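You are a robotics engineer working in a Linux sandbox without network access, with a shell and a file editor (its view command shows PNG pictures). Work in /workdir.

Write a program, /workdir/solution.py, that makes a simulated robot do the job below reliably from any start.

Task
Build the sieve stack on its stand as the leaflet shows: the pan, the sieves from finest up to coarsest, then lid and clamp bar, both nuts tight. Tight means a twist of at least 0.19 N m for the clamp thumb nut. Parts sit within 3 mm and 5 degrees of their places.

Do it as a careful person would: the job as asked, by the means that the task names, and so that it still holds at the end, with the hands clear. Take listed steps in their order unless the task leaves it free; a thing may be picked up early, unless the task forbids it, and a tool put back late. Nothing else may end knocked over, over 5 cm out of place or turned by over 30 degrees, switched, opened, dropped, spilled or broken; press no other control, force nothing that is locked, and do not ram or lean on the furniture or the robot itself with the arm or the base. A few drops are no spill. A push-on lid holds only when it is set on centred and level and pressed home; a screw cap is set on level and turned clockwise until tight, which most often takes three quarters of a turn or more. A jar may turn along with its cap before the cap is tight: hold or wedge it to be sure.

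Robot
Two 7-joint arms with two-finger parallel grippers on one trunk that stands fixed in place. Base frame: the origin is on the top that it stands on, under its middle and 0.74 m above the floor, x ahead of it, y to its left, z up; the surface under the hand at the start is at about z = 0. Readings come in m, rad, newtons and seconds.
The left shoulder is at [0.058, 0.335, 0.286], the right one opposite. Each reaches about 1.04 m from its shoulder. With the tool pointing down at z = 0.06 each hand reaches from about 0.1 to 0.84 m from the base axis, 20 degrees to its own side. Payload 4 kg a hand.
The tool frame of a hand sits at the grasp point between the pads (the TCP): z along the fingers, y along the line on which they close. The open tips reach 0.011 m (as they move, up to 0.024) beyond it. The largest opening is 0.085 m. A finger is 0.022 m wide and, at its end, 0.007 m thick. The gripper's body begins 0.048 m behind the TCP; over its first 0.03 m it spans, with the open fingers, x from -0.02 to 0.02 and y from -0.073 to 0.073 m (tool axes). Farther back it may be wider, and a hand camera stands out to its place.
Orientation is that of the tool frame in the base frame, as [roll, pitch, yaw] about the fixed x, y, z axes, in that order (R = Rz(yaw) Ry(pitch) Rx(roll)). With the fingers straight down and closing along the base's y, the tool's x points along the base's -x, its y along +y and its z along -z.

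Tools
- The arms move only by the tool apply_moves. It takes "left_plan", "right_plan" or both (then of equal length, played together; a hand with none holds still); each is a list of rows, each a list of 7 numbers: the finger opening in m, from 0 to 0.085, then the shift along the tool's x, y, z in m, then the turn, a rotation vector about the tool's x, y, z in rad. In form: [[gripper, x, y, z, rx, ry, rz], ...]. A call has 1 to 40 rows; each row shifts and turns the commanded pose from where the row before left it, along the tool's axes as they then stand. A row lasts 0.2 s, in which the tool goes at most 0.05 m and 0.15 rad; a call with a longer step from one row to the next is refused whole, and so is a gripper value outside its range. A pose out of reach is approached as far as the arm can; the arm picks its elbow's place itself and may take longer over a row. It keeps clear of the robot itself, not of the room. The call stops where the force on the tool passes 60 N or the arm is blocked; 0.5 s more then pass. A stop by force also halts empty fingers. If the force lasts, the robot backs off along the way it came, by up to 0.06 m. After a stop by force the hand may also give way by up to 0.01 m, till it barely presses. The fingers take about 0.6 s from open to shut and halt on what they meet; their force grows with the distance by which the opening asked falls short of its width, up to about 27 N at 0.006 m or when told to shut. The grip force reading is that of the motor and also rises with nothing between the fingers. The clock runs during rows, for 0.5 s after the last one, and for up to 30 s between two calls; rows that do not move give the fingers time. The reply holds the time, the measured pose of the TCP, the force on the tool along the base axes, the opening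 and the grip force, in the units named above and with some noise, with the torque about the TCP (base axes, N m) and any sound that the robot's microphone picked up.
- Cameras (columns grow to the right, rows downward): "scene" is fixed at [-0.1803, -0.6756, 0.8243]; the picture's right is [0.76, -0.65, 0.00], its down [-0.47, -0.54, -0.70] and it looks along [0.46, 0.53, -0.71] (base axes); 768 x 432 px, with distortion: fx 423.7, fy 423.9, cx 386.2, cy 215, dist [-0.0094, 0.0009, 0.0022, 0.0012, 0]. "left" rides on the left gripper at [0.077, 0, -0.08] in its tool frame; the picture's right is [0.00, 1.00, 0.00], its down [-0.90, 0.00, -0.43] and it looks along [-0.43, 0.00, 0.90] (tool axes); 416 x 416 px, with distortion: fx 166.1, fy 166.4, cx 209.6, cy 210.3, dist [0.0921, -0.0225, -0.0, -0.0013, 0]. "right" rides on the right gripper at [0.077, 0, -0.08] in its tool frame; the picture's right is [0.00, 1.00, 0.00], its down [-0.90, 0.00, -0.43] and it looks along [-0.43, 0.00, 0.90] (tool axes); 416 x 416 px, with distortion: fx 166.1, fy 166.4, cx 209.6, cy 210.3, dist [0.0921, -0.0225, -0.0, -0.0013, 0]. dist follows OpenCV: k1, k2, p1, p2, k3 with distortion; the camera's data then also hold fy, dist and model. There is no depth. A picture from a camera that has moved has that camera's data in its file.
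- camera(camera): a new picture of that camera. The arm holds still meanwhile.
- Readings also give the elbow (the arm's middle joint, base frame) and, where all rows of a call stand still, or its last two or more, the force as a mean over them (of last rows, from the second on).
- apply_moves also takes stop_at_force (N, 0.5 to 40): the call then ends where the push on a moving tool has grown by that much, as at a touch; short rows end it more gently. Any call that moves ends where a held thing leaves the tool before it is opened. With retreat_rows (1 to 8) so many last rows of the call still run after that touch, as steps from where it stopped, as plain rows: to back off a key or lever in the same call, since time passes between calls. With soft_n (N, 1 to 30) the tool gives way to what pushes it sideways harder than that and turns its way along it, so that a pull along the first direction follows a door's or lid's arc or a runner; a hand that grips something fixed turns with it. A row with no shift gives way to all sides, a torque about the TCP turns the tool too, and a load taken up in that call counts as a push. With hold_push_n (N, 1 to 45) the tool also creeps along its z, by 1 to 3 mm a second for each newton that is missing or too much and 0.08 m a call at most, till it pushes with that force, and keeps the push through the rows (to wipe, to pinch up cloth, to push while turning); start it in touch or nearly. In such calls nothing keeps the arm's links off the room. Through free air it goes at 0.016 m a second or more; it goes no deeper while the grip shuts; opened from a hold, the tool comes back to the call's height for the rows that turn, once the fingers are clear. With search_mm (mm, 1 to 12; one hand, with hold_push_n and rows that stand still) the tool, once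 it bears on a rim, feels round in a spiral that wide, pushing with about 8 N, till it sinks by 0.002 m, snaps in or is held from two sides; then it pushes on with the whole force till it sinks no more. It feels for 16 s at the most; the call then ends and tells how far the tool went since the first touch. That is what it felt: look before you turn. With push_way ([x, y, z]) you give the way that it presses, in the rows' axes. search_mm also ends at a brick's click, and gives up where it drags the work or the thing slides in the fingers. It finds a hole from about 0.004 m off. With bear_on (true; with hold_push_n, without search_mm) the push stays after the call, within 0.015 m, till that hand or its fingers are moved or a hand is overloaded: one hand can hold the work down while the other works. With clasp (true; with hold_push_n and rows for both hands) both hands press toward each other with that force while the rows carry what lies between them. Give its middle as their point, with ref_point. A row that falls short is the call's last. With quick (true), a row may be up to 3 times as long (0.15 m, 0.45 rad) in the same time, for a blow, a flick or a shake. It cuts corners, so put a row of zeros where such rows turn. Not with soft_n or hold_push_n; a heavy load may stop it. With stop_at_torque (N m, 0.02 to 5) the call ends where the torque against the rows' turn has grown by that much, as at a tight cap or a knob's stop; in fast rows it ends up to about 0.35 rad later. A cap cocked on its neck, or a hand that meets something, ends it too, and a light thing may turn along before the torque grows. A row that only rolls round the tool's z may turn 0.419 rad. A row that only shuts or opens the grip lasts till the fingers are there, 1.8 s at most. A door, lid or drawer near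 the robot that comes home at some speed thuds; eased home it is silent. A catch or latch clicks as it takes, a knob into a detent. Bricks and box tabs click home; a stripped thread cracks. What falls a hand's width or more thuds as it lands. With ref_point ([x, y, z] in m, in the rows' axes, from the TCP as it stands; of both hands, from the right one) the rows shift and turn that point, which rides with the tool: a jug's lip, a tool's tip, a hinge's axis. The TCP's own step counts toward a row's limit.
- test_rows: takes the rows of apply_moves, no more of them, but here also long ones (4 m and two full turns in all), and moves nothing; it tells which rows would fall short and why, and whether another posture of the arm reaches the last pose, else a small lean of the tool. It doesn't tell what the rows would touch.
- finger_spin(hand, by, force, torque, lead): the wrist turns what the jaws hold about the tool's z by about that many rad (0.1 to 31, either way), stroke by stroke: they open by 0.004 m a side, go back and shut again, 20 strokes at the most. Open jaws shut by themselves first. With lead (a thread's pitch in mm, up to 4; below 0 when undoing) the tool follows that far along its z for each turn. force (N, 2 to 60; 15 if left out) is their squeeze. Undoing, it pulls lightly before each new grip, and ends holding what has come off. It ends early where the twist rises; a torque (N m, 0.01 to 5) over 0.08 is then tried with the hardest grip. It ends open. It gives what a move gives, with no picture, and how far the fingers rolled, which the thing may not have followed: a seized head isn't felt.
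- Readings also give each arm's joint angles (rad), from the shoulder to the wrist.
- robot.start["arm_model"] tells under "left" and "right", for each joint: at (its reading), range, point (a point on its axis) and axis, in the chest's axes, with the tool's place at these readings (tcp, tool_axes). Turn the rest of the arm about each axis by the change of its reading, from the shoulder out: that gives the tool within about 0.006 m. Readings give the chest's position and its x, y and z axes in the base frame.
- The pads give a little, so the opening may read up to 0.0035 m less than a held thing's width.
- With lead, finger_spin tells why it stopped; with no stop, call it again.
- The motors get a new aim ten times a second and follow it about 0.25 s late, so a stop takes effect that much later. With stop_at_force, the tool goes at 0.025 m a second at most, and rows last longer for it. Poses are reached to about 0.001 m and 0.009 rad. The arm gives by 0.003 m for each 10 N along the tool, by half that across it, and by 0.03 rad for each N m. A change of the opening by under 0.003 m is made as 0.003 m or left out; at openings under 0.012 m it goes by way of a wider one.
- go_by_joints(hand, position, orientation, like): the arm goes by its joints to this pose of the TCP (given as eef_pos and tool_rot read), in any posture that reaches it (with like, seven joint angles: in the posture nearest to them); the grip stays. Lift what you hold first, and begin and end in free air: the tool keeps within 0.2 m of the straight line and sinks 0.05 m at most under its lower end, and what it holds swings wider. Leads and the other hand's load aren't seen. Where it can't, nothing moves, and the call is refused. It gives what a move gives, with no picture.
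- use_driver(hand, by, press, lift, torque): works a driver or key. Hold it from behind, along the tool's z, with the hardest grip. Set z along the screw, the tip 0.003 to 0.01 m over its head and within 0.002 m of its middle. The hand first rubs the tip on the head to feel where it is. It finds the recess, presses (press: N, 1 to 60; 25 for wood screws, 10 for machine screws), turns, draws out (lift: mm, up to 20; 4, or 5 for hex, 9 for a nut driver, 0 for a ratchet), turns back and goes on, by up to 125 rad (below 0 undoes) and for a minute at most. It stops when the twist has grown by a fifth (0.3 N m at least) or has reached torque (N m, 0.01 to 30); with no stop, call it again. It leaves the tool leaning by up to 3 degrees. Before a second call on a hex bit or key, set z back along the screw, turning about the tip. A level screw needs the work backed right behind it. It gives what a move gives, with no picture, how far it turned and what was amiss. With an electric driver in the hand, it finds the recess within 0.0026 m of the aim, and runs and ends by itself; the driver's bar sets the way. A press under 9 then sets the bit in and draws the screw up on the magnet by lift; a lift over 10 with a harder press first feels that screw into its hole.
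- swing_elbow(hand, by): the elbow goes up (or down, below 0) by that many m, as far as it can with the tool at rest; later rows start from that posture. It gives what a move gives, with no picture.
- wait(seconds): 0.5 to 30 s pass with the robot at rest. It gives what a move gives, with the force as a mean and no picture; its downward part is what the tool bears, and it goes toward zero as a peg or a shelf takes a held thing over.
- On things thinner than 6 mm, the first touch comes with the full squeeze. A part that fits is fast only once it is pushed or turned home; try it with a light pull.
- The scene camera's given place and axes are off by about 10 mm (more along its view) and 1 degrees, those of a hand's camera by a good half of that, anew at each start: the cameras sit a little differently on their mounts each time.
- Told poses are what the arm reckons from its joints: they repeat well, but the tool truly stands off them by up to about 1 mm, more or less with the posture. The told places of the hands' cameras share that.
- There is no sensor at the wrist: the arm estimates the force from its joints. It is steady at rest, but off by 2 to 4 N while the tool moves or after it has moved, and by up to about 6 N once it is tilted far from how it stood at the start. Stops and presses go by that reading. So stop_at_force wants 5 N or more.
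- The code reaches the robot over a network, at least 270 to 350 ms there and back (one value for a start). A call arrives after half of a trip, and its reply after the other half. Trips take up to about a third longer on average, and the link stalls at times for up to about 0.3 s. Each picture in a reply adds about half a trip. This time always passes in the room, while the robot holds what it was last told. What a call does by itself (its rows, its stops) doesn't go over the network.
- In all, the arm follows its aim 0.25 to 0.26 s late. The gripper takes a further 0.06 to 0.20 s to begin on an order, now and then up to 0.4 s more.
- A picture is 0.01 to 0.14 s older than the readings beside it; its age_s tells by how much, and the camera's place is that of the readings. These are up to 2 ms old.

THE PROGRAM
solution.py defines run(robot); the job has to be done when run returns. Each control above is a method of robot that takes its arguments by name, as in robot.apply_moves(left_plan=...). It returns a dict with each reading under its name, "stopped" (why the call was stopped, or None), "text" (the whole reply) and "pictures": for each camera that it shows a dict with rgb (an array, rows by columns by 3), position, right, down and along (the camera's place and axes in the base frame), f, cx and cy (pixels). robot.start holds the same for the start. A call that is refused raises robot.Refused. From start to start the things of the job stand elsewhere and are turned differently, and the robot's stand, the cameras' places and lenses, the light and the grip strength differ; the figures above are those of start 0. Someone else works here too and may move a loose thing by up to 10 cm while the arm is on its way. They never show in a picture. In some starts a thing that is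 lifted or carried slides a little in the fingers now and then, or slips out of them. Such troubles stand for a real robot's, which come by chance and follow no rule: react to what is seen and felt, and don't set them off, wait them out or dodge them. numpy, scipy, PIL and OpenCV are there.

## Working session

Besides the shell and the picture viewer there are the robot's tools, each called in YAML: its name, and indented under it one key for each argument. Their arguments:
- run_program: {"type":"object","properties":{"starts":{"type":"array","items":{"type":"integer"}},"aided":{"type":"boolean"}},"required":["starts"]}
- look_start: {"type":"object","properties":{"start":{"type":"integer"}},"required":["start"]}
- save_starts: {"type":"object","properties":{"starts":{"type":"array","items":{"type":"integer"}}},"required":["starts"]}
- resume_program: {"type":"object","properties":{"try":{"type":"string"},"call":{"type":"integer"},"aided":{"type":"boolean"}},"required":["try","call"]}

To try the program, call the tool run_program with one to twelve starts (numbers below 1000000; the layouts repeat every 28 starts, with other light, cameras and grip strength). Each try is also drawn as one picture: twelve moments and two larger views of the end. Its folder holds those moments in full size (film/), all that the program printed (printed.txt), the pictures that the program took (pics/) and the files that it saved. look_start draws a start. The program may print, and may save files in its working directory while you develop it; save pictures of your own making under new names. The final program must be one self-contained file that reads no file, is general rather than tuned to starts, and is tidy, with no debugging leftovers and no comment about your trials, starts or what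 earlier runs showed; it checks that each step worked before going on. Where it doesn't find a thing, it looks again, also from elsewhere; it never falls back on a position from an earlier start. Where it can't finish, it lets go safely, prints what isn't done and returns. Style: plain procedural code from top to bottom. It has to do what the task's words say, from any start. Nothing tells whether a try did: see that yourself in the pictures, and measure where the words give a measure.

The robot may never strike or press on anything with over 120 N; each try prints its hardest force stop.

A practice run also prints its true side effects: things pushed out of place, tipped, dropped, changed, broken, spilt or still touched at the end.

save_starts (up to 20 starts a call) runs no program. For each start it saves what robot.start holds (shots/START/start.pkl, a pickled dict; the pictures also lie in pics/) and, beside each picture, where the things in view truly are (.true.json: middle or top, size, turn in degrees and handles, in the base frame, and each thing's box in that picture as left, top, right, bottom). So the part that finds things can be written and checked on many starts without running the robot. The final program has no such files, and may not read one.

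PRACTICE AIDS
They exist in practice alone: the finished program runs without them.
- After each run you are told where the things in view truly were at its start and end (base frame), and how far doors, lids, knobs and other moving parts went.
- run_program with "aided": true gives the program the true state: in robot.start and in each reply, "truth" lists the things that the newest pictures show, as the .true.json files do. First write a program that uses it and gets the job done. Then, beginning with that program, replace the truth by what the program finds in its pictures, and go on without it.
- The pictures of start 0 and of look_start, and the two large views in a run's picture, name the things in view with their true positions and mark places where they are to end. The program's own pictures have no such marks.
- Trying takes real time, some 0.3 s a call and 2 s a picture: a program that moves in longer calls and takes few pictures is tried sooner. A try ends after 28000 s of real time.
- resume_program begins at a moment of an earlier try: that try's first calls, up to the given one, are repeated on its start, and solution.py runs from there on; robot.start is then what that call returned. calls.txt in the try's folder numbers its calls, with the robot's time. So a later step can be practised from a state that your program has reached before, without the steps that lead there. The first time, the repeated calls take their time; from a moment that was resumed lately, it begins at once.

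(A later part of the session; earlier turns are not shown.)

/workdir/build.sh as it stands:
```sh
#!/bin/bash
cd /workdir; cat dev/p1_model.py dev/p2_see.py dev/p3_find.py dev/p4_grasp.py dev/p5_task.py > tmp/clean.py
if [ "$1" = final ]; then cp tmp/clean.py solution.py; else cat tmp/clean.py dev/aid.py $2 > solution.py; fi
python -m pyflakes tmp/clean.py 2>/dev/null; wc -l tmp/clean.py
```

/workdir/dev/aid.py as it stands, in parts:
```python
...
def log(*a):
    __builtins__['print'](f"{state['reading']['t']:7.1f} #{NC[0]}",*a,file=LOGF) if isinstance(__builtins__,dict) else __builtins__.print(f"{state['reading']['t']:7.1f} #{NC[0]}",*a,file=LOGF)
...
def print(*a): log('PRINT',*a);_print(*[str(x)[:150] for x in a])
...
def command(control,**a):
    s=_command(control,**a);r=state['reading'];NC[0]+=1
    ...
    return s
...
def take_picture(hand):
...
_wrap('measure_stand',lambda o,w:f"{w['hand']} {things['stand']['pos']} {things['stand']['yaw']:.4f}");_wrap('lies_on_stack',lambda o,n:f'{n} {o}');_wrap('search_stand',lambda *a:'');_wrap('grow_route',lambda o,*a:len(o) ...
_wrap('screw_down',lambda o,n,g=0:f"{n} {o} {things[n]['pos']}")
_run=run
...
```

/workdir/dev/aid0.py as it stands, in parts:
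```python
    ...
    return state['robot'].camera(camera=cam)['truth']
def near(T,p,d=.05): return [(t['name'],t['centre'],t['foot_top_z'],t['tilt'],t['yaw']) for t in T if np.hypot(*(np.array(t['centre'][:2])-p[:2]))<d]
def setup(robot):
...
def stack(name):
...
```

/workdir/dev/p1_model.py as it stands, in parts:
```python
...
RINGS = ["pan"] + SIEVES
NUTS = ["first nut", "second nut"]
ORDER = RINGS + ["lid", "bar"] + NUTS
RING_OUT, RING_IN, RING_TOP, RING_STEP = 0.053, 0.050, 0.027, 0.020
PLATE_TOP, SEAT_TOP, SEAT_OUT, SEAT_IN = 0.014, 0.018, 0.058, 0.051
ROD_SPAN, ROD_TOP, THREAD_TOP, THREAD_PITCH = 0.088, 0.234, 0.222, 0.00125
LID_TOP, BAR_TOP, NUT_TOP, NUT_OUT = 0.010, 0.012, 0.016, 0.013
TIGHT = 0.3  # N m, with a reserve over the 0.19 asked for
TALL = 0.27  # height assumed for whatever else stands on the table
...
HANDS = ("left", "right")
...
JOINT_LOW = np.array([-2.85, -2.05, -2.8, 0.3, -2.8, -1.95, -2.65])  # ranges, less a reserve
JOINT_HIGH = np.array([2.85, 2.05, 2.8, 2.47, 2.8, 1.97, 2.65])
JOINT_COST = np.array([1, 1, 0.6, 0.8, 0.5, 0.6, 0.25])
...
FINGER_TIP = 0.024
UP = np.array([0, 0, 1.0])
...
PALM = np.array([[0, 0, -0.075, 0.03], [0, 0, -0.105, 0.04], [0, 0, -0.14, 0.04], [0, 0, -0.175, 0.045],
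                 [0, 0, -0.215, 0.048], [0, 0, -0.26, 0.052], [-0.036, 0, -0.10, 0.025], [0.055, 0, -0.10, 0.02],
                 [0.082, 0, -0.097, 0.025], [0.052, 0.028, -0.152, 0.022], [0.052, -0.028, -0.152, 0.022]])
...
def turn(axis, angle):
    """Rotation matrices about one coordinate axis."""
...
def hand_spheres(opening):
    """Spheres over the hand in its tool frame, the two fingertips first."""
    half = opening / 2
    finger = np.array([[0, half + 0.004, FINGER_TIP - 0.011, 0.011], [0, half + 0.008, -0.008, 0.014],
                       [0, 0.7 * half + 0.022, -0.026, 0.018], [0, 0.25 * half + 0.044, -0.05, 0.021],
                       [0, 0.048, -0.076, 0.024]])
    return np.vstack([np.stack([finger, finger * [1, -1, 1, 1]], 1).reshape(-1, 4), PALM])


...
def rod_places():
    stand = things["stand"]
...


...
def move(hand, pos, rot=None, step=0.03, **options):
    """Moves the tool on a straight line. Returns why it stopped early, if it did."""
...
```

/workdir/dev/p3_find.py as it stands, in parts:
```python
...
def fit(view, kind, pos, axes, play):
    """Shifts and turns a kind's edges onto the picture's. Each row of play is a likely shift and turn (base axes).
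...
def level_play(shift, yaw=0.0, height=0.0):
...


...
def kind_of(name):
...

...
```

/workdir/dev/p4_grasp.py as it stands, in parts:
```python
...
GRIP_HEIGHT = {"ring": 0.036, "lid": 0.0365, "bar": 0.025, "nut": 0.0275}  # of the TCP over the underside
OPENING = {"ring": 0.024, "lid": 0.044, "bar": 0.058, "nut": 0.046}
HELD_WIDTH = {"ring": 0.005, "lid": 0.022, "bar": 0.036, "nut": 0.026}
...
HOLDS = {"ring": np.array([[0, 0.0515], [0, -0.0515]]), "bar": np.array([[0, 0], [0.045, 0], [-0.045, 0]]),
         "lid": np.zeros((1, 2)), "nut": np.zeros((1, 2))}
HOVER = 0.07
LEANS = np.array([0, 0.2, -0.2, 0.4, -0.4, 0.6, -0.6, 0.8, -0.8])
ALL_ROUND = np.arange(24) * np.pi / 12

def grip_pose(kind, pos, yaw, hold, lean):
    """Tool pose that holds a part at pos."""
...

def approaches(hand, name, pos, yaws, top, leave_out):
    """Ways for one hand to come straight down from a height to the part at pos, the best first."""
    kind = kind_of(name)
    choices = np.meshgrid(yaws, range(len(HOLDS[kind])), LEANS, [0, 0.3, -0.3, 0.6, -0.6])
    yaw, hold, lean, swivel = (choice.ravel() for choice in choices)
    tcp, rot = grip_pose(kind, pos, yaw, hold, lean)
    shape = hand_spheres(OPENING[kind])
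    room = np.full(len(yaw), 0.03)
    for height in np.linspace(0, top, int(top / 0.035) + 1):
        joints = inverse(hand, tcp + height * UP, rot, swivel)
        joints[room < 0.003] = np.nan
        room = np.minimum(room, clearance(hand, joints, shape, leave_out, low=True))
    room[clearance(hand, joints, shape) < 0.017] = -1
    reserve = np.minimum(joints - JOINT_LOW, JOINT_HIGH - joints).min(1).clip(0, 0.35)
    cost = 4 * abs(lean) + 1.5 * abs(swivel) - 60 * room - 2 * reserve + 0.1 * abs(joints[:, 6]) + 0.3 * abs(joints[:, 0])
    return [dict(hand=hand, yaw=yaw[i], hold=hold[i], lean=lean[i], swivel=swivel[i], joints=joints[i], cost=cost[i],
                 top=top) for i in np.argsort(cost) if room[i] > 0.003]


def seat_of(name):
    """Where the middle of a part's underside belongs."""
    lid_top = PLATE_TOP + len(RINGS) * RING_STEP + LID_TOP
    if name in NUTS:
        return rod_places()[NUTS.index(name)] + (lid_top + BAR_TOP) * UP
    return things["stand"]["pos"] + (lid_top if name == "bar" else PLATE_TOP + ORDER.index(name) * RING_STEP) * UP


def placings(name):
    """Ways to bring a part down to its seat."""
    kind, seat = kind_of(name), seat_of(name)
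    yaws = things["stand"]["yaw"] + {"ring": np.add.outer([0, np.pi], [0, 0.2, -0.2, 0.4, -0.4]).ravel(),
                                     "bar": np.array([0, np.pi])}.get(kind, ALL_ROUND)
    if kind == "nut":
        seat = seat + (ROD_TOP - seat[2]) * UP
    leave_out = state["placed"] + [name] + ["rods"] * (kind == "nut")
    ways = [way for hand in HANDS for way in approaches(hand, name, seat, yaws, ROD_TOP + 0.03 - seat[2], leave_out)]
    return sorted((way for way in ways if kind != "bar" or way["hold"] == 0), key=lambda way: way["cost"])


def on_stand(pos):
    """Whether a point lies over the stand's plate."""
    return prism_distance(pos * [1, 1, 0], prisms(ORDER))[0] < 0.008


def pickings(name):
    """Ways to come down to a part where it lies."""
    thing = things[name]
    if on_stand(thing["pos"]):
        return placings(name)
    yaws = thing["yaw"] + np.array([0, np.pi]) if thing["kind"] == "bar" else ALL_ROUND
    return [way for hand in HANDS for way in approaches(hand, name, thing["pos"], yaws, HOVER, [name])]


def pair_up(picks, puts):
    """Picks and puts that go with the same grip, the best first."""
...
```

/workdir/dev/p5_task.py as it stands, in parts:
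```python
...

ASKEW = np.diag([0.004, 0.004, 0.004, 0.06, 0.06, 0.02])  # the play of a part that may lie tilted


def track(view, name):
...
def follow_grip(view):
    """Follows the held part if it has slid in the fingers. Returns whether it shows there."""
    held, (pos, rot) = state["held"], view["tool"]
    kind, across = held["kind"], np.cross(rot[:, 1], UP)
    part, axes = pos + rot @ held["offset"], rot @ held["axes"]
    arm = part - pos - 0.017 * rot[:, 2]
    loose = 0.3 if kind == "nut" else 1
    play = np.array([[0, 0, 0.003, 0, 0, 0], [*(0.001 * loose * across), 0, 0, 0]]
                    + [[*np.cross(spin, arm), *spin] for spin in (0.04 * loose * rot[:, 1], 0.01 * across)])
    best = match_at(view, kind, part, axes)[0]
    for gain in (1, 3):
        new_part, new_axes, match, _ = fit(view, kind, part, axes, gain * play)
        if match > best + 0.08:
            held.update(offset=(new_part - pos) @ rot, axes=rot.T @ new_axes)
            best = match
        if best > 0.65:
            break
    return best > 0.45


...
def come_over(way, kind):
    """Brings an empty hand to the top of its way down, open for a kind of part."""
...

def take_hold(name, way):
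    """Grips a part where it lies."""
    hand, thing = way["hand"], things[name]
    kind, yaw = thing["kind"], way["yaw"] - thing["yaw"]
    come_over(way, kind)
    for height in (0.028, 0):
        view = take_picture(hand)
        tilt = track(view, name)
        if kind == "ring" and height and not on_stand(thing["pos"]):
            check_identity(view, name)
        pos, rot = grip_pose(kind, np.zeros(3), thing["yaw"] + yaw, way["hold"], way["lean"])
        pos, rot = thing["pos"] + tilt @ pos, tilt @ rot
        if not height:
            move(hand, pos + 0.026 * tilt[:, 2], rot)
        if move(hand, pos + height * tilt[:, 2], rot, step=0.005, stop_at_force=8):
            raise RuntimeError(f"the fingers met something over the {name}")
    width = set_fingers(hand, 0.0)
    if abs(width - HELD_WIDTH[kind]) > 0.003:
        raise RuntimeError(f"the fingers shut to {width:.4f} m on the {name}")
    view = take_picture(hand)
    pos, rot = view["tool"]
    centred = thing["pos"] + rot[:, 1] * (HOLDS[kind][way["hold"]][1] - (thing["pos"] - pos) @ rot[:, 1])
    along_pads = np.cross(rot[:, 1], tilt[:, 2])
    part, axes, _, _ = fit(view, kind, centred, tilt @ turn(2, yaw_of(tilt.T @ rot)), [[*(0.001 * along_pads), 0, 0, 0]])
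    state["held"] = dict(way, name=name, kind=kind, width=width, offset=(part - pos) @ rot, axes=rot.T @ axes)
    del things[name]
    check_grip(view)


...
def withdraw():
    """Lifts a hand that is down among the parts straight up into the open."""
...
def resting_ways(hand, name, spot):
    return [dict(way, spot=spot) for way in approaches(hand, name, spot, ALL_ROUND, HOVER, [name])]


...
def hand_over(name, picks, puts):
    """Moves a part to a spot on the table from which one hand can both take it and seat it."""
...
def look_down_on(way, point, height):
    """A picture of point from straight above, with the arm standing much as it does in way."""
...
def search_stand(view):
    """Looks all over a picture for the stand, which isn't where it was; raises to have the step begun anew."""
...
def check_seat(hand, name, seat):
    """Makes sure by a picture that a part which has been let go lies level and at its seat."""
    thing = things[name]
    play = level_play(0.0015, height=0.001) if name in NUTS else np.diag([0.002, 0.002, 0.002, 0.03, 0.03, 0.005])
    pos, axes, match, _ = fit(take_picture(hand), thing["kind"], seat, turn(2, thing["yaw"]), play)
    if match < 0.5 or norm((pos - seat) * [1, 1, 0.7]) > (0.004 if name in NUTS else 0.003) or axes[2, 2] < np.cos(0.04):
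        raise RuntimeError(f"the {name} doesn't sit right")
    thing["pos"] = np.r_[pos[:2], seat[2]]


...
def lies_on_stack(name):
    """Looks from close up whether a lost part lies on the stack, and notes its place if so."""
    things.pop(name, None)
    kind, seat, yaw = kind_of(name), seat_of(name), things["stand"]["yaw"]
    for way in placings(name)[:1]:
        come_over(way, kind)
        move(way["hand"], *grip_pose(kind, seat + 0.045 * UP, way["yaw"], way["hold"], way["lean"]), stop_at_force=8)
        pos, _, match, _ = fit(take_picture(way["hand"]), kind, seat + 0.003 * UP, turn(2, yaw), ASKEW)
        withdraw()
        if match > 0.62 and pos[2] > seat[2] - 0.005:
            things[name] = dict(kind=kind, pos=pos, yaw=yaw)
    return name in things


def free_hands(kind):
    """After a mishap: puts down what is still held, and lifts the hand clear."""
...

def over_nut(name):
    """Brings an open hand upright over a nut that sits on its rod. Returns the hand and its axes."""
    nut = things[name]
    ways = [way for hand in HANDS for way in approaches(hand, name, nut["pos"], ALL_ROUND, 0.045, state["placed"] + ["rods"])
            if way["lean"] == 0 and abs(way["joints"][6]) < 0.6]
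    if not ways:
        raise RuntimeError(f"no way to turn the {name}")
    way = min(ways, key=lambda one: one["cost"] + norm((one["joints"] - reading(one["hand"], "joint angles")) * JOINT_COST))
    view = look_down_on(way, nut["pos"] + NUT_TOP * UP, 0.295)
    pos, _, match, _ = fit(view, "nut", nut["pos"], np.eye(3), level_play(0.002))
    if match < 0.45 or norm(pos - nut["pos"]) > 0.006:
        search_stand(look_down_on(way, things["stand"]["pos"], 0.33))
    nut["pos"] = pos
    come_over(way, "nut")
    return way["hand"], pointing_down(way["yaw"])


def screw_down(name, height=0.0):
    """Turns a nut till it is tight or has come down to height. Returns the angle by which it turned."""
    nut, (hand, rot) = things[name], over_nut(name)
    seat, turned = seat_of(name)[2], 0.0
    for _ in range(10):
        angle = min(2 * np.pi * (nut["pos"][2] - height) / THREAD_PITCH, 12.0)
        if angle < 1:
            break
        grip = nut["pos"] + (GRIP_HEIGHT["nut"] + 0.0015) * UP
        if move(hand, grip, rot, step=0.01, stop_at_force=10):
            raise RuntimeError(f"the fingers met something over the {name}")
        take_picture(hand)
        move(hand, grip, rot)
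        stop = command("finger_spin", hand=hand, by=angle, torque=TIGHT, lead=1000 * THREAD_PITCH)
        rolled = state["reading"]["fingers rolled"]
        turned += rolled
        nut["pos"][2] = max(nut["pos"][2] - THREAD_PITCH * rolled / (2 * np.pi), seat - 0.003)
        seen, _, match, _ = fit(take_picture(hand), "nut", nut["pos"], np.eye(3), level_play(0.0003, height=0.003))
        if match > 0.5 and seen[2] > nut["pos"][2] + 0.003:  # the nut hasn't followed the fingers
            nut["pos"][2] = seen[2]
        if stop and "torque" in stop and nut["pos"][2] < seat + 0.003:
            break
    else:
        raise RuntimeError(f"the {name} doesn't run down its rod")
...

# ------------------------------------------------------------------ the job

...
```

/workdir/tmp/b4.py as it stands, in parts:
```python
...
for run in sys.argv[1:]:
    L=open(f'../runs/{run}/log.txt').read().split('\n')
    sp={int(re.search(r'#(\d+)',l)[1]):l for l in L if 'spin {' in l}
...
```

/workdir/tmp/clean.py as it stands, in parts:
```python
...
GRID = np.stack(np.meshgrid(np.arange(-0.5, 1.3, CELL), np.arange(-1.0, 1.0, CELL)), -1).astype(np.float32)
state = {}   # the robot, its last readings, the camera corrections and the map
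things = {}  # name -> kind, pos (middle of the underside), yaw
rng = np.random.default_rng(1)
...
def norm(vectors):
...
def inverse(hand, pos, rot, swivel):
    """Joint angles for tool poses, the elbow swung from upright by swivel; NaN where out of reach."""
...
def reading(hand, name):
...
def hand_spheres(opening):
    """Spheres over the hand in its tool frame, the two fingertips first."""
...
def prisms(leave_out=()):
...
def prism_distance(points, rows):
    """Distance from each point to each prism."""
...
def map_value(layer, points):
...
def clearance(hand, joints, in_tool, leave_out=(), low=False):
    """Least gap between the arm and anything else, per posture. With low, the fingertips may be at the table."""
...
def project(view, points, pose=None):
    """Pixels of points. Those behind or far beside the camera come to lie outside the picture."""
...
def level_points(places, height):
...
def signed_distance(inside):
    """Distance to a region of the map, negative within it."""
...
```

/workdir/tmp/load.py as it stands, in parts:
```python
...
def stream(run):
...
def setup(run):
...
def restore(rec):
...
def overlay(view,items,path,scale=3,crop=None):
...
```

```bash
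cd /workdir/tmp; cat > b5.py <<'EOF'
from load import *
import re
ims=[];prof=[]
for run in ['015_start11','015_start7','015_start1','015_start19','015_start5']:
    setup(run);L=open(f'../runs/{run}/log.txt').read().split('\n')
    calls={int(re.search(r'#(\d+)',l)[1]):l for l in L if re.search('fit (over_nut|check_seat|take_hold) nut',l)}
    k=0;n={}
    for rec in stream(run):
        if rec[0] not in calls: continue
        who=calls[rec[0]].split('fit ')[1].split()[0];n[who]=n.get(who,0)+1
        if n[who]>(1 if who=='over_nut' else 2) or (who=='take_hold' and n[who]>1): continue
        v=restore(rec);pos=v['tool'][0]
        t=min([t for t in rec[4] if t['name'].endswith('nut')],key=lambda t:S.norm(np.array(t['centre'])-pos));c=np.array(t['centre']);c[2]=t['foot_top_z'][0]
        p,A,m,_=S.fit(v,'nut',c,np.eye(3),S.level_play(.0007))
        px=S.project(v,p[None]+[0,0,.012])[0].astype(int);cr=(px[0]-30,px[1]-30,px[0]+30,px[1]+30)
        a=overlay(v,[('nut',p,A)],None,5,cr);cv2.putText(a,f'{who} {m:.2f}',(3,15),0,.55,(0,0,255),1);ims.append(a)
while len(ims)%5: ims.append(0*ims[0])
cv2.imwrite('o.png',np.vstack([np.hstack(ims[i:i+5]) for i in range(0,len(ims),5)]))
EOF
python b5.py; cd ..; for s in 1 7 19 11 5; do echo $s $(sed -n '/DONE bar/,/DONE second/p' runs/015_start$s/log.txt | grep -E "pick_up|lower|SLID" | awk '{if($3=="pick_up")printf "| lean %s ",$10; else if($3=="SLID") printf "S "; else printf "%s ",substr($4,1,1)}'); done
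```

```text
1 | lean -0.4 F T | lean -0.4 F T
7 | lean -0.4 T T T T T T F T | lean -0.4 F T
19 | lean -0.4 T T T T T F T | lean -0.4 F T
11 | lean -0.4 F T | lean -0.4 S T T T F T
5 | lean -0.4 T T | lean -0.4 T T T T T F T
```

View /workdir/tmp/o.png

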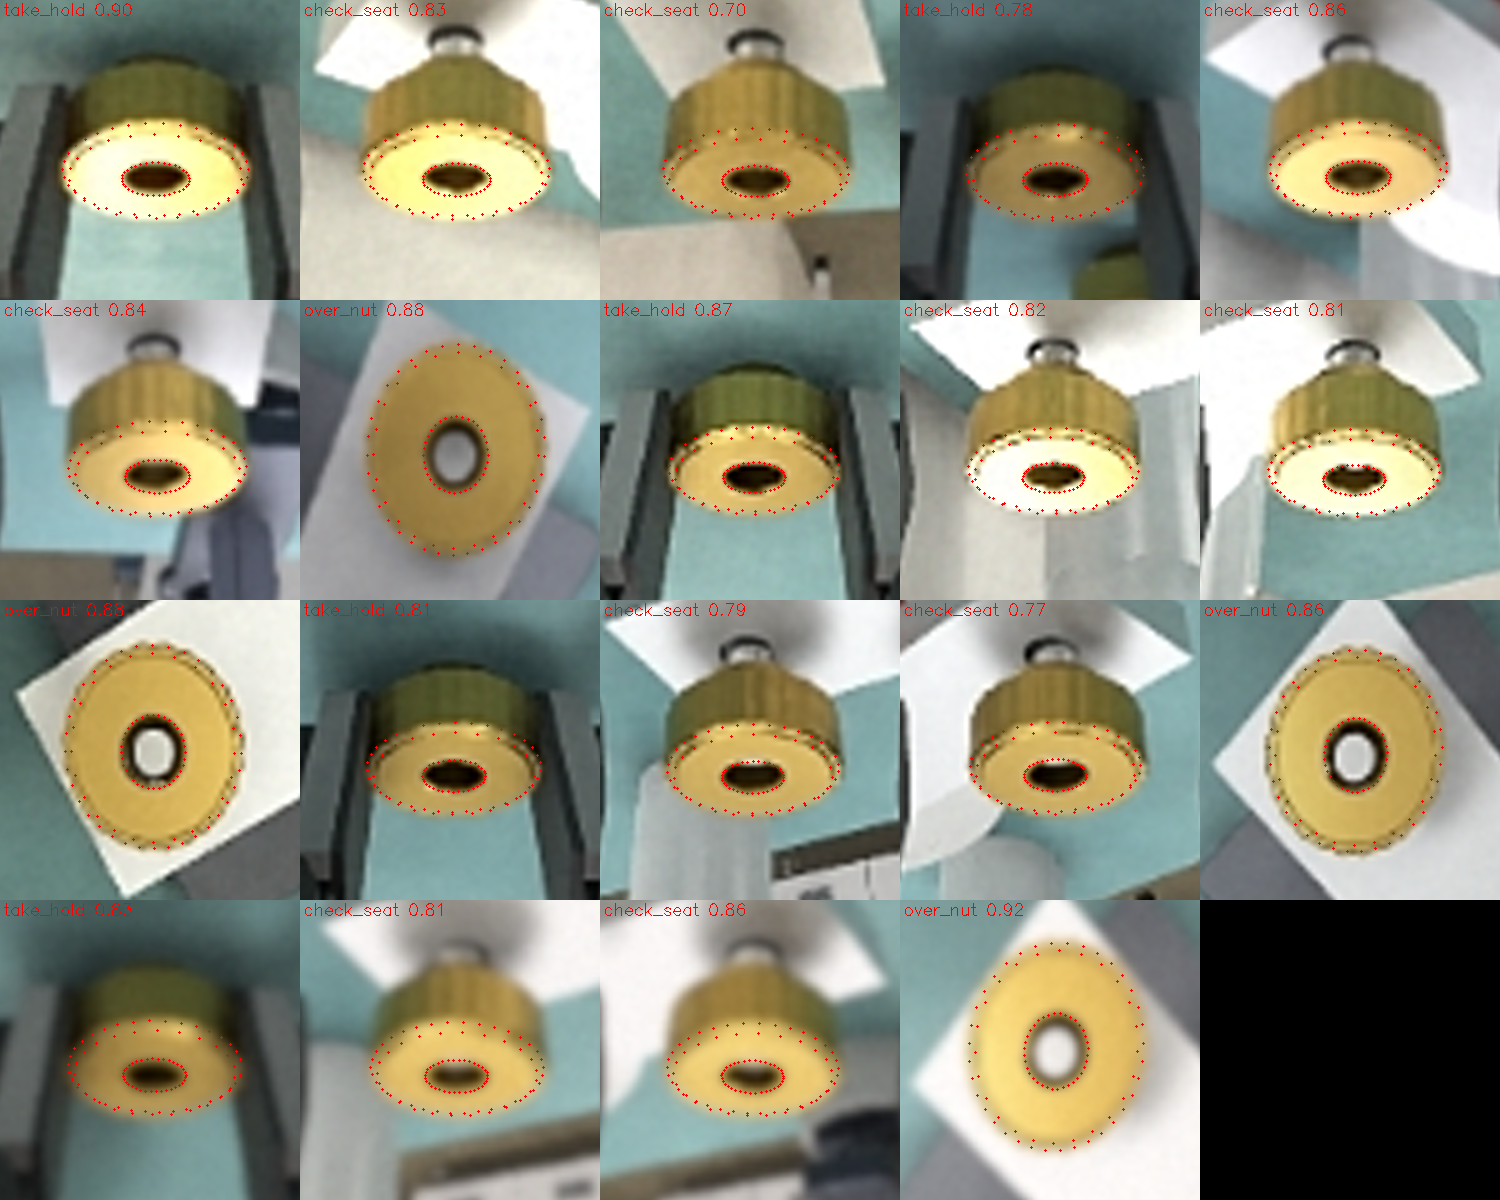

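```bash
cd /workdir; sed -i 's|for height in np.linspace(0, top, int(top / 0.035) + 1):|for height in np.linspace(0, top, int(top / 0.036) + 2):|' dev/p4_grasp.py; ./build.sh dev; cd tmp; cat > b6.py <<'EOF'
from load import *
run='015_start0';setup(run)
for rec in stream(run): last=rec
restore(last);print(S.things['bar'],S.things['stand'],S.state['placed'])
for h in S.HANDS: print(S.reading(h,'joint angles'))
S.state['reading']=dict(S.state['reading'])
for h in S.HANDS: S.state['reading'][h+'_joint angles']=S.PARKED
picks,puts=S.pickings('bar'),S.placings('bar')
print(len(picks),len(puts))
for w in picks[:5]+puts[:5]: print({k:(np.round(v,2) if k!='hand' else v) for k,v in w.items()})
name='bar';pos=S.things['bar']['pos']
for hand in S.HANDS:
  for yaw in S.things['bar']['yaw']+np.array([0,np.pi]):
    for hold in range(3):
        out=[]
        for lean in (0,.2,-.2,.4,-.4):
            tcp,rot=S.grip_pose('bar',pos,yaw,hold,lean);J=S.inverse(hand,tcp+np.array([0,.035,.07])[:,None]*S.UP,rot,0.)
            out.append((S.clearance(hand,J,S.hand_spheres(.058),['bar'],low=True)*1000).round().astype(int).tolist())
        print(hand,round(yaw,2),hold,out)
EOF
python b6.py
```

```text
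1552 tmp/clean.pyTraceback (most recent call last):
  File "/workdir/tmp/b6.py", line 4, in <module>
    restore(last);print(S.things['bar'],S.things['stand'],S.state['placed'])
                        ~~~~~~~~^^^^^^^
KeyError: 'bar'
```

```bash
cd /workdir/tmp; sed -i "s|for rec in stream(run): last=rec|for rec in stream(run):\n    if 'bar' in rec[7]: last=rec|" b6.py; python b6.py; grep "find_again bar" ../runs/015_start0/log.txt | head -3
```

```text
{'kind': 'bar', 'pos': array([0.1766, 0.0005, 0.    ]), 'yaw': np.float64(1.6194807680104726)} {'kind': 'stand', 'pos': array([ 0.3237, -0.0164,  0.    ]), 'yaw': np.float64(-0.002557313106119425)} ['pan', 'purple', 'yellow', 'blue', 'orange', 'black', 'green', 'white', 'red']
[ 0.026 -0.124  0.023  0.958  0.005  1.443  0.   ]
[ 0.487  0.147  0.038  2.176 -0.878  0.733  1.761]
0 0
left 1.62 0 [[-1000, -1000, -1000], [-1000, -1000, -1000], [-2, 8, 8], [-1000, -1000, -1000], [-1000, -1000, -1000]]
left 1.62 1 [[-1000, -1000, -1000], [-1000, -1000, -1000], [-17, -17, -1000], [-1000, -1000, -1000], [-19, -19, -19]]
left 1.62 2 [[-1000, -1000, -1000], [-1000, -1000, -1000], [-1000, -1000, 38], [-1000, -1000, -1000], [-1000, -1000, -1000]]
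left 4.76 0 [[-7, -7, -7], [-2, 3, 8], [-19, -19, -19], [-1000, -1000, -1000], [-16, -16, -16]]
left 4.76 1 [[0, 6, 9], [-1000, -1000, 29], [0, 9, 9], [-1000, -1000, -1000], [0, 1, 1]]
left 4.76 2 [[-4, -2, -2], [-17, -17, -17], [-4, 13, 13], [-1000, -1000, -19], [-4, 21, 21]]
right 1.62 0 [[-7, -7, -7], [-19, -19, -19], [-2, 8, 8], [-1000, -1000, -1000], [-2, 17, 17]]
right 1.62 1 [[-4, -2, -2], [-1000, 4, 12], [-17, -17, -17], [-1000, -1000, -1000], [-19, -19, -19]]
right 1.62 2 [[0, 20, 34], [0, 14, 18], [1, 22, 38], [-1000, 1, 1], [1, 23, 41]]
right 4.76 0 [[-1000, -1000, -1000], [-1000, -1000, -1000], [-19, -19, -19], [-1000, -1000, -1000], [-1000, -1000, -1000]]
right 4.76 1 [[-1000, -1000, -1000], [-1000, -1000, -1000], [0, 9, 9], [-1000, -1000, -1000], [0, 1, 1]]
right 4.76 2 [[-1000, -1000, -1000], [-1000, -1000, -1000], [-1000, 13, 13], [-1000, -1000, -1000], [-1000, -1000, -1000]]
  922.4 #531 find_again bar [0.177  0.0004 0.    ] cpu 0.6
  925.7 #533 find_again bar [0.1775 0.0008 0.    ] cpu 0.6
  929.9 #535 find_again bar [0.1771 0.001  0.    ] cpu 0.6
```

```bash
cd /workdir; python - <<'EOF'
p='dev/p1_model.py';s=open(p).read()
s=s.replace('''    """Spheres over the hand in its tool frame, the two fingertips first."""
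    half = opening / 2
    finger = np.array([[0, half + 0.004, FINGER_TIP - 0.011, 0.011], [0, half + 0.008, -0.008, 0.014],
                       [0, 0.7 * half + 0.022, -0.026, 0.018], [0, 0.25 * half + 0.044, -0.05, 0.021],
                       [0, 0.048, -0.076, 0.024]])
    return np.vstack([np.stack([finger, finger * [1, -1, 1, 1]], 1).reshape(-1, 4), PALM])''','''    """Spheres over the hand in its tool frame."""
    half = opening / 2
    finger = np.array([[0.005, half + 0.003, FINGER_TIP - 0.007, 0.007], [-0.005, half + 0.003, FINGER_TIP - 0.007, 0.007],
                       [0, half + 0.006, -0.005, 0.014], [0, 0.7 * half + 0.022, -0.026, 0.018],
                       [0, 0.25 * half + 0.044, -0.05, 0.021], [0, 0.048, -0.076, 0.024]])
    return np.vstack([finger, finger * [1, -1, 1, 1], PALM])''')
open(p,'w').write(s)

p='dev/p4_grasp.py';s=open(p).read()
s=s.replace('"bar": 0.058, "nut": 0.046}','"bar": 0.054, "nut": 0.044}')
a=s.index('def approaches(');b=s.index('def seat_of(')
s=s[:a]+'''def approaches(hand, name, pos, yaws, top, leave_out):
    """Ways for one hand to come straight down from top above to the part at pos, the best first."""
    kind = kind_of(name)
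    choices = np.meshgrid(yaws, range(len(HOLDS[kind])), LEANS, [0, 0.3, -0.3, 0.6, -0.6])
    yaw, hold, lean, swivel = (choice.ravel() for choice in choices)
    tcp, rot = grip_pose(kind, pos, yaw, hold, lean)
    shape = hand_spheres(OPENING[kind])
    room = np.full(len(yaw), 0.028)
    for height in np.linspace(0, top, int(top / 0.036) + 2):
        joints = inverse(hand, tcp + height * UP, rot, swivel)
        joints[room < SNUG] = np.nan
        room = np.minimum(room, clearance(hand, joints, shape, leave_out, low=True))
    roomy = (room > 0.003) & (clearance(hand, joints, shape, [name]) > 0.017)
    reserve = np.minimum(joints - JOINT_LOW, JOINT_HIGH - joints).min(1).clip(0, 0.35)
    cost = (4 * abs(lean) + 1.5 * abs(swivel) - 60 * room - 600 * np.minimum(room - 0.003, 0) - 2 * reserve
            + 0.1 * abs(joints[:, 6]) + 0.3 * abs(joints[:, 0]))
    return [dict(hand=hand, yaw=yaw[i], hold=hold[i], lean=lean[i], swivel=swivel[i], joints=joints[i], cost=cost[i],
                 roomy=roomy[i], top=top) for i in np.argsort(cost) if room[i] > SNUG]


def best_ways(name, pos, yaws, top, leave_out):
    """The ways of both hands, the best first: those with room to spare if there are any."""
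    ways = [way for hand in HANDS for way in approaches(hand, name, pos, yaws, top, leave_out)]
    return sorted([way for way in ways if way["roomy"]] or ways, key=lambda way: way["cost"])


'''+s[b:]
s=s.replace('''HOVER = 0.07
''','''HOVER = 0.07
SNUG = -0.002  # the least room for a way down; the spheres are larger than the hand
''')
a=s.index('def seat_of(');b=s.index('def on_stand(')
s=s[:a]+'''def seat_of(name):
    """Where the middle of a part's underside comes to rest when it is set on."""
    if name in NUTS:
        return rod_places()[NUTS.index(name)] + THREAD_TOP * UP
    height = PLATE_TOP + min(ORDER.index(name), len(RINGS)) * RING_STEP + LID_TOP * (name == "bar")
    return things["stand"]["pos"] + height * UP


def placings(name):
    """Ways to bring a part down to its seat."""
    kind, seat = kind_of(name), seat_of(name)
    yaws = things["stand"]["yaw"] + {"ring": np.add.outer([0, np.pi], [0, 0.2, -0.2, 0.4, -0.4]).ravel(),
                                     "bar": np.array([0, np.pi])}.get(kind, ALL_ROUND)
    leave_out = state["placed"] + [name] + ["rods"] * (kind == "nut")
    ways = best_ways(name, seat, yaws, ROD_TOP + 0.03 - seat[2], leave_out)
    return [way for way in ways if kind != "bar" or way["hold"] == 0]


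'''+s[b:]
s=s.replace('''    return [way for hand in HANDS for way in approaches(hand, name, thing["pos"], yaws, HOVER, [name])]''','''    return best_ways(name, thing["pos"], yaws, HOVER, [name])''')
open(p,'w').write(s)

p='dev/p5_task.py';s=open(p).read()
s=s.replace('''approaches(hand, name, spot, ALL_ROUND, HOVER, [name])]''','''approaches(hand, name, spot, ALL_ROUND, HOVER, [name]) if way["roomy"]]''')
s=s.replace('''    play = level_play(0.0015, height=0.001) if name in NUTS else np.diag([0.002, 0.002, 0.002, 0.03, 0.03, 0.005])
''','''    play = ON_ROD if name in NUTS else ASKEW / 2
''')
s=s.replace('''(0.004 if name in NUTS else 0.003)''','0.003')
s=s.replace('''ASKEW = np.diag([0.004, 0.004, 0.004, 0.06, 0.06, 0.02])  # the play of a part that may lie tilted
''','''ASKEW = np.diag([0.004, 0.004, 0.004, 0.06, 0.06, 0.02])  # the play of a part that may lie tilted
ON_ROD = level_play(0.0004, height=0.0005)  # and that of a nut on its rod
''')
s=s.replace('''    loose = 0.3 if kind == "nut" else 1
''','''    loose, gain = (0.3, 0.2) if kind == "nut" else (1, 0.08)
''')
s=s.replace('''    for gain in (1, 3):
        new_part, new_axes, match, _ = fit(view, kind, part, axes, gain * play)
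        if match > best + 0.08:''','''    for width in (1, 3):
        new_part, new_axes, match, _ = fit(view, kind, part, axes, width * play)
        if match > best + gain:''')
s=s.replace('''        pos, _, match, _ = fit(take_picture(way["hand"]), kind, seat + 0.003 * UP, turn(2, yaw), ASKEW)
''','''        pos, _, match, _ = fit(take_picture(way["hand"]), kind, seat, turn(2, yaw), ON_ROD if kind == "nut" else ASKEW)
''')
a=s.index('def over_nut(');b=s.index('# ------------------------------------------------------------------ the job')
s=s[:a]+'''def over_nut(name):
    """Measures a nut that sits on its rod, and brings an open hand upright over it. Returns that way."""
    nut = things[name]
    ways = [way for way in best_ways(name, nut["pos"], ALL_ROUND, 0.045, state["placed"] + ["rods"])
            if way["lean"] == 0 and abs(way["joints"][6]) < 0.6]
    if not ways:
        raise RuntimeError(f"no way to turn the {name}")
    way = min(ways, key=lambda one: one["cost"] + norm((one["joints"] - reading(one["hand"], "joint angles")) * JOINT_COST))
    pos, _, match, _ = fit(look_down_on(way, nut["pos"], 0.295), "nut", nut["pos"], np.eye(3), level_play(0.002))
    if match < 0.45 or norm(pos - nut["pos"]) > 0.006:
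        search_stand(look_down_on(way, things["stand"]["pos"], 0.33))
    nut["pos"] = pos
    come_over(way, "nut")
    return way


def turn_nut(name, angle, torque, lowest):
    """One go at turning a nut down, following its height. Returns whether the twist rose to torque."""
    nut, way = things[name], over_nut(name)
    hand, grip = way["hand"], grip_pose("nut", nut["pos"] + 0.0015 * UP, way["yaw"], 0, 0)
    if move(hand, *grip, step=0.01, stop_at_force=10):
        raise RuntimeError(f"the fingers met something over the {name}")
    take_picture(hand)
    move(hand, *grip)
    stop = command("finger_spin", hand=hand, by=angle, torque=torque, lead=1000 * THREAD_PITCH)
    nut["pos"][2] = max(nut["pos"][2] - THREAD_PITCH * state["reading"]["fingers rolled"] / (2 * np.pi), lowest)
    seen, _, match, _ = fit(take_picture(hand), "nut", nut["pos"], np.eye(3), level_play(0.0003, height=0.003))
    if match > 0.5 and seen[2] > nut["pos"][2] + 0.003:  # the nut hasn't followed the fingers
        nut["pos"][2] = seen[2]
    withdraw()
    return "torque" in (stop or "")


def screw_down(name, tighten):
    """Runs a nut down to the bar and, with tighten, on till the twist shows that it is tight."""
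    nut, torque = things[name], TWIST
    snug = seat_of("bar")[2] + BAR_TOP - 0.0015
    for _ in range(12):
        to_go = 2 * np.pi * (nut["pos"][2] - snug) / THREAD_PITCH
        if not tighten and to_go < 1:
            return
        try:
            free_hands("nut")
            rose = turn_nut(name, 12.0 if tighten else min(to_go, 12.0), torque, snug - 0.001)
        except RuntimeError as trouble:
            print(f"{trouble}; trying again")
            continue
        if rose and nut["pos"][2] < snug + 0.004:
            return
        if to_go < 1:  # the fingers slip on the nut
            torque = max(torque - 0.04, LEAST_TWIST)
    raise RuntimeError(f"the {name} doesn't get tight")


def clamp():
    """Runs one nut down first, so that the other can't lever the bar up, then tightens them by turns."""
    first, second = NUTS
    screw_down(first, tighten=False)
    for name in (second, first, second, first):
        screw_down(name, tighten=True)


'''+s[b:]
open(p,'w').write(s)
p='dev/p1_model.py';s=open(p).read()
s=s.replace('TIGHT = 0.3  # N m, with a reserve over the 0.19 asked for','TWIST, LEAST_TWIST = 0.3, 0.22  # N m, with a reserve over the 0.19 asked for')
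open(p,'w').write(s)
p='dev/aid.py';s=open(p).read()
s=s.replace('lambda o,n,g=0:','lambda o,n,tighten:')
open(p,'w').write(s)
EOF
./build.sh dev; cd tmp; python -c "
import pickle;T=pickle.load(open('truth.pkl','rb'));print(type(T),len(T));k=list(T)[0] if isinstance(T,dict) else 0;print(k,T[k])" | cut -c1-1500; ls ../runs | tr '\n' ' '
```

```text
1558 tmp/clean.py
<class 'dict'> 28
0 {'purple': (array([0.054, 0.152]), 0), 'yellow': (array([ 0.324, -0.329]), 0), 'blue': (array([0.211, 0.35 ]), 0), 'orange': (array([ 0.034, -0.13 ]), 0), 'black': (array([0.509, 0.246]), 0), 'green': (array([ 0.183, -0.333]), 0), 'white': (array([0.316, 0.17 ]), 0), 'red': (array([ 0.354, -0.188]), 0), 'first nut': (array([0.083, 0.021]), 0), 'second nut': (array([0.158, 0.211]), 0), 'stand': (array([ 0.323, -0.017]), np.float64(0.0)), 'pan': (array([ 0.292, -0.499]), np.float64(-2.4085543677521746)), 'lid': (array([0.218, 0.505]), np.float64(-0.05235987755982989)), 'bar': (array([0.177, 0.001]), np.float64(-1.5184364492350666)), 'leaflet': (array([ 0.564, -0.297]), np.float64(-1.6231562043547265))}
002_start1 004_start1 005_start1 006_start19 007_start19 008_start19 009_start19 010_start19 011_start19 012_start1 012_start11 012_start14 012_start17 013_start0 013_start1 013_start19 014_start0 014_start1 014_start14 014_start19 014_start2 014_start7 015_start0 015_start1 015_start11 015_start19 015_start5 015_start7 
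```

```bash
cd /workdir/tmp; cat > b7.py <<'EOF'
from load import *
import time
T=pickle.load(open('truth.pkl','rb'));setup('015_start1');rng=np.random.default_rng(int(sys.argv[1]))
S.state['reading']=dict(S.state['reading'])
for h in S.HANDS: S.state['reading'][h+'_joint angles']=S.PARKED;S.state['reading'][h+'_gripper_width']=.03
class Done(Exception): pass
def pu(name,way): raise Done(way)
S.pick_up=pu
def status(name,puts):
    picks=S.pickings(name)
    if not picks: return 'NOPICK',None
    pairs=S.pair_up(picks,puts);t='' if picks[0]['roomy'] else 'tight'
    if pairs: return t,pairs[0][0]
    try: S.hand_over(name,picks,puts)
    except Done as d: return 'ho'+t,d.args[0]
    except RuntimeError: return 'NOHO',None
for L in range(int(sys.argv[1]),28,2):
    t0=time.time();t=T[L];S.things.clear();S.state['placed']=[]
    for n,(p,y) in t.items():
        if n!='leaflet': S.things[n]=dict(kind=S.kind_of(n),pos=np.r_[p,0],yaw=y)
    p,y=t['leaflet'];G=S.level_points(S.GRID,.01)
    S.state['to_tall']=S.signed_distance(S.prism_distance(G,np.array([[*p,y,.11,.06,0,0,1]]))[...,0]<0)
    side=L in(1,7,11,16,18,22,26,27)
    P=np.array([v[0] for v in t.values()])
    box=(S.GRID[...,1]<.45)&(S.GRID[...,1]>-.45)&(S.GRID[...,0]>-.25)&(S.GRID[...,0]<1.05) if side else (S.GRID[...,0]<p[0]+.13)&(S.GRID[...,0]>-.15)&(abs(S.GRID[...,1])<.64)
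    S.state['to_table']=S.signed_distance(box);S.state['to_bounds']=-S.state['to_table']
    out=[]
    for n in S.ORDER:
        puts=S.placings(n)
        if not puts or not puts[0]['roomy']: out.append(f'{n}:PUT{len(puts)}')
        s,w=status(n,puts)
        if s or w['lean']: out.append(f"{n}:{s}{w['lean'] if w else ''}")
        home=S.things[n]['pos'].copy()
        for _ in range(20):
            q=home+S.turn(2,rng.uniform(0,7))@[rng.uniform(.04,.1),0,0];k=S.kind_of(n)
            pts=q+[0,0,.005]+(np.linspace(-.086,.086,7)[:,None]*S.turn(2,S.things[n]['yaw'])[:,0] if k=='bar' else np.zeros((1,3)))
            r={'bar':.02,'nut':.013}.get(k,.053)
            if S.prism_distance(pts,S.prisms([n])).min()>r+.01 and min(S.map_value(S.state['to_tall'],pts).min(),S.map_value(S.state['to_bounds'],pts).min())>r+.01:
                S.things[n]['pos']=q;s,w=status(n,puts)
                if s.isupper() or 'tight' in s: out.append(f"[moved {n} {q[:2].round(2)} {s}]")
                break
        S.things[n].update(pos=S.seat_of(n),yaw=S.things['stand']['yaw']);S.state['placed'].append(n)
    for n in S.NUTS:
        W=[w for w in S.best_ways(n,S.things[n]['pos'],S.ALL_ROUND,.045,S.state['placed']+['rods']) if w['lean']==0 and abs(w['joints'][6])<.6]
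        if not W: out.append('NOSPIN '+n)
    print(L,*out,f'{time.time()-t0:.0f}s',flush=True)
EOF
export OMP_NUM_THREADS=1 OPENBLAS_NUM_THREADS=1; (python b7.py 0 > b7_0.txt 2>&1 &) ; python b7.py 1 > b7_1.txt 2>&1; sleep 20; cat b7_0.txt b7_1.txt | sort -n
```

```text
            ~~~~~~^^^^^^
        ~~~~~~^^^^^^^^
    picks=S.pickings(name)
    s,w=status(n,puts)
    thing = things[name]
  File "/workdir/tmp/b7.py", line 10, in status
  File "/workdir/tmp/b7.py", line 31, in <module>
  File "/workdir/tmp/clean.py", line 973, in pickings
0 lid:-0.2 bar:ho-0.2 first nut:tight-0.4 11s
KeyError: 'lid'
Traceback (most recent call last):
1 pan:0.4 first nut:-0.2 11s
2 lid:-0.2 [moved first nut [0.09 0.03] tight] 11s
3 blue:-0.2 bar:-0.2 first nut:-0.2 second nut:-0.4 11s
4 pan:-0.2 lid:-0.2 11s
5 lid:-0.2 bar:-0.2 first nut:0.2 11s
6 bar:-0.4 11s
7 pan:0.2 lid:0.2 [moved lid [-0.18  0.01] tight] 10s
8 11s
9 bar:tight-0.6 12s
10 bar:ho0.2 11s
11 pan:0.8 yellow:0.2 bar:-0.8 9s
12 lid:0.4 first nut:-0.4 9s
13 pan:NOPICK orange:0.2 [moved bar [ 0.3  -0.23] tight] first nut:0.4 second nut:-0.2 9s
14 blue:-0.2 lid:NOPICK bar:ho0.0 first nut:-0.2 11s
15 lid:-0.2 bar:-0.8 11s
16 pan:0.2 lid:-0.6 bar:0.2 9s
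17 bar:-0.2 [moved first nut [ 0.07 -0.04] tight] 10s
19 first nut:-0.2 10s
21 bar:-0.2 11s
23 first nut:-0.2 10s
25 bar:ho-0.4 11s
27 pan:0.2 lid:tight-0.2 bar:ho-0.4 11s
```

```bash
cd /workdir/tmp; grep -h "pick_up bar\|pick_up pan" ../runs/015_*/log.txt | cut -c1-100; python - <<'EOF'
import pickle,numpy as np
T=pickle.load(open('truth.pkl','rb'))
print(T[13]['pan'],T[13]['leaflet'],T[14]['lid'],T[14]['leaflet'])
for L,t in T.items():
    if len(t)<15: print(L,len(t))
T[18].setdefault('lid',(np.array([-.14,-.075]),0));pickle.dump(T,open('truth.pkl','wb'))
EOF
sed -i 's/(abs(S.GRID\[...,1\])<.64)/(abs(S.GRID[...,1])<.72)/; s/for L in range(int(sys.argv\[1\]),28,2):/for L in map(int,sys.argv[1:]):/' b7.py; export OMP_NUM_THREADS=1 OPENBLAS_NUM_THREADS=1; (python b7.py 18 20 22 > b7_0.txt 2>&1 &) ; python b7.py 13 14 24 26 2>&1 | tail -5; cat b7_0.txt | tail -5
```

```text
  264.6 #105 pick_up pan right hold 1 lean 0.0 w 0.0052 off [ 0.0004 -0.0515  0.0361] q [-0.65  0.39
  210.4 #86 pick_up pan right hold 1 lean 0.6 w 0.0047 off [-0.014  -0.0515  0.0371] q [ 0.4   1.17 
  879.1 #524 pick_up bar right hold 0 lean 0.0 w 0.036 off [ 0.0002 -0.      0.0248] q [ 0.57  0.4  
  245.9 #101 pick_up pan right hold 0 lean 0.8 w 0.0057 off [-0.019   0.0521  0.0305] q [ 0.28  1.25
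  855.0 #500 pick_up bar right hold 2 lean -0.2 w 0.0361 off [-0.0429  0.      0.0362] q [ 0.49  0.8
  914.0 #529 pick_up bar right hold 0 lean 0.2 w 0.0361 off [-0.0013  0.      0.0272] q [ 1.07  1.16
  236.2 #100 pick_up pan right hold 0 lean 0.0 w 0.0044 off [0.0003 0.0516 0.0354] q [-0.3   0.47  0
  852.3 #495 pick_up bar right hold 0 lean 0.0 w 0.0359 off [0.0005 0.     0.025 ] q [ 1.06  0.48 -0
  324.6 #139 pick_up pan right hold 0 lean 0.0 w 0.0051 off [-0.      0.0515  0.0359] q [-0.34  0.53
 1040.1 #605 pick_up bar right hold 0 lean -0.4 w 0.036 off [ 0.0042 -0.0002  0.0269] q [ 1.2   0.69
  204.4 #90 pick_up pan right hold 1 lean 0.2 w 0.0036 off [-0.0047 -0.0515  0.0375] q [ 0.25  1.26 
  855.4 #494 pick_up bar right hold 0 lean 0.0 w 0.0359 off [0.0003 0.     0.0248] q [ 0.61  0.65 -0
(array([ 0.188, -0.726]), np.float64(-1.2740903539558606)) (array([ 0.629, -0.384]), np.float64(-1.5882496193148399)) (array([0.284, 0.662]), np.float64(-0.05235987755982989)) (array([ 0.643, -0.129]), np.float64(-1.6057029118347832))
18 14
13 pan:tight-0.6 orange:0.2 first nut:0.4 second nut:-0.2 10s
14 lid:-0.2 bar:ho0.0 first nut:-0.2 11s
24 bar:-0.8 10s
26 pan:0.6 yellow:0.2 lid:tight0.2 [moved lid [-0.14 -0.03] tight] bar:-0.2 10s
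18 pan:0.2 lid:0.2 [moved lid [-0.11  0.  ] NOPICK] bar:-0.8 11s
20 bar:-0.4 11s
22 pan:0.8 yellow:0.2 green:0.2 bar:tight0.4 [moved bar [ 0.53 -0.06] tight] 9s
```

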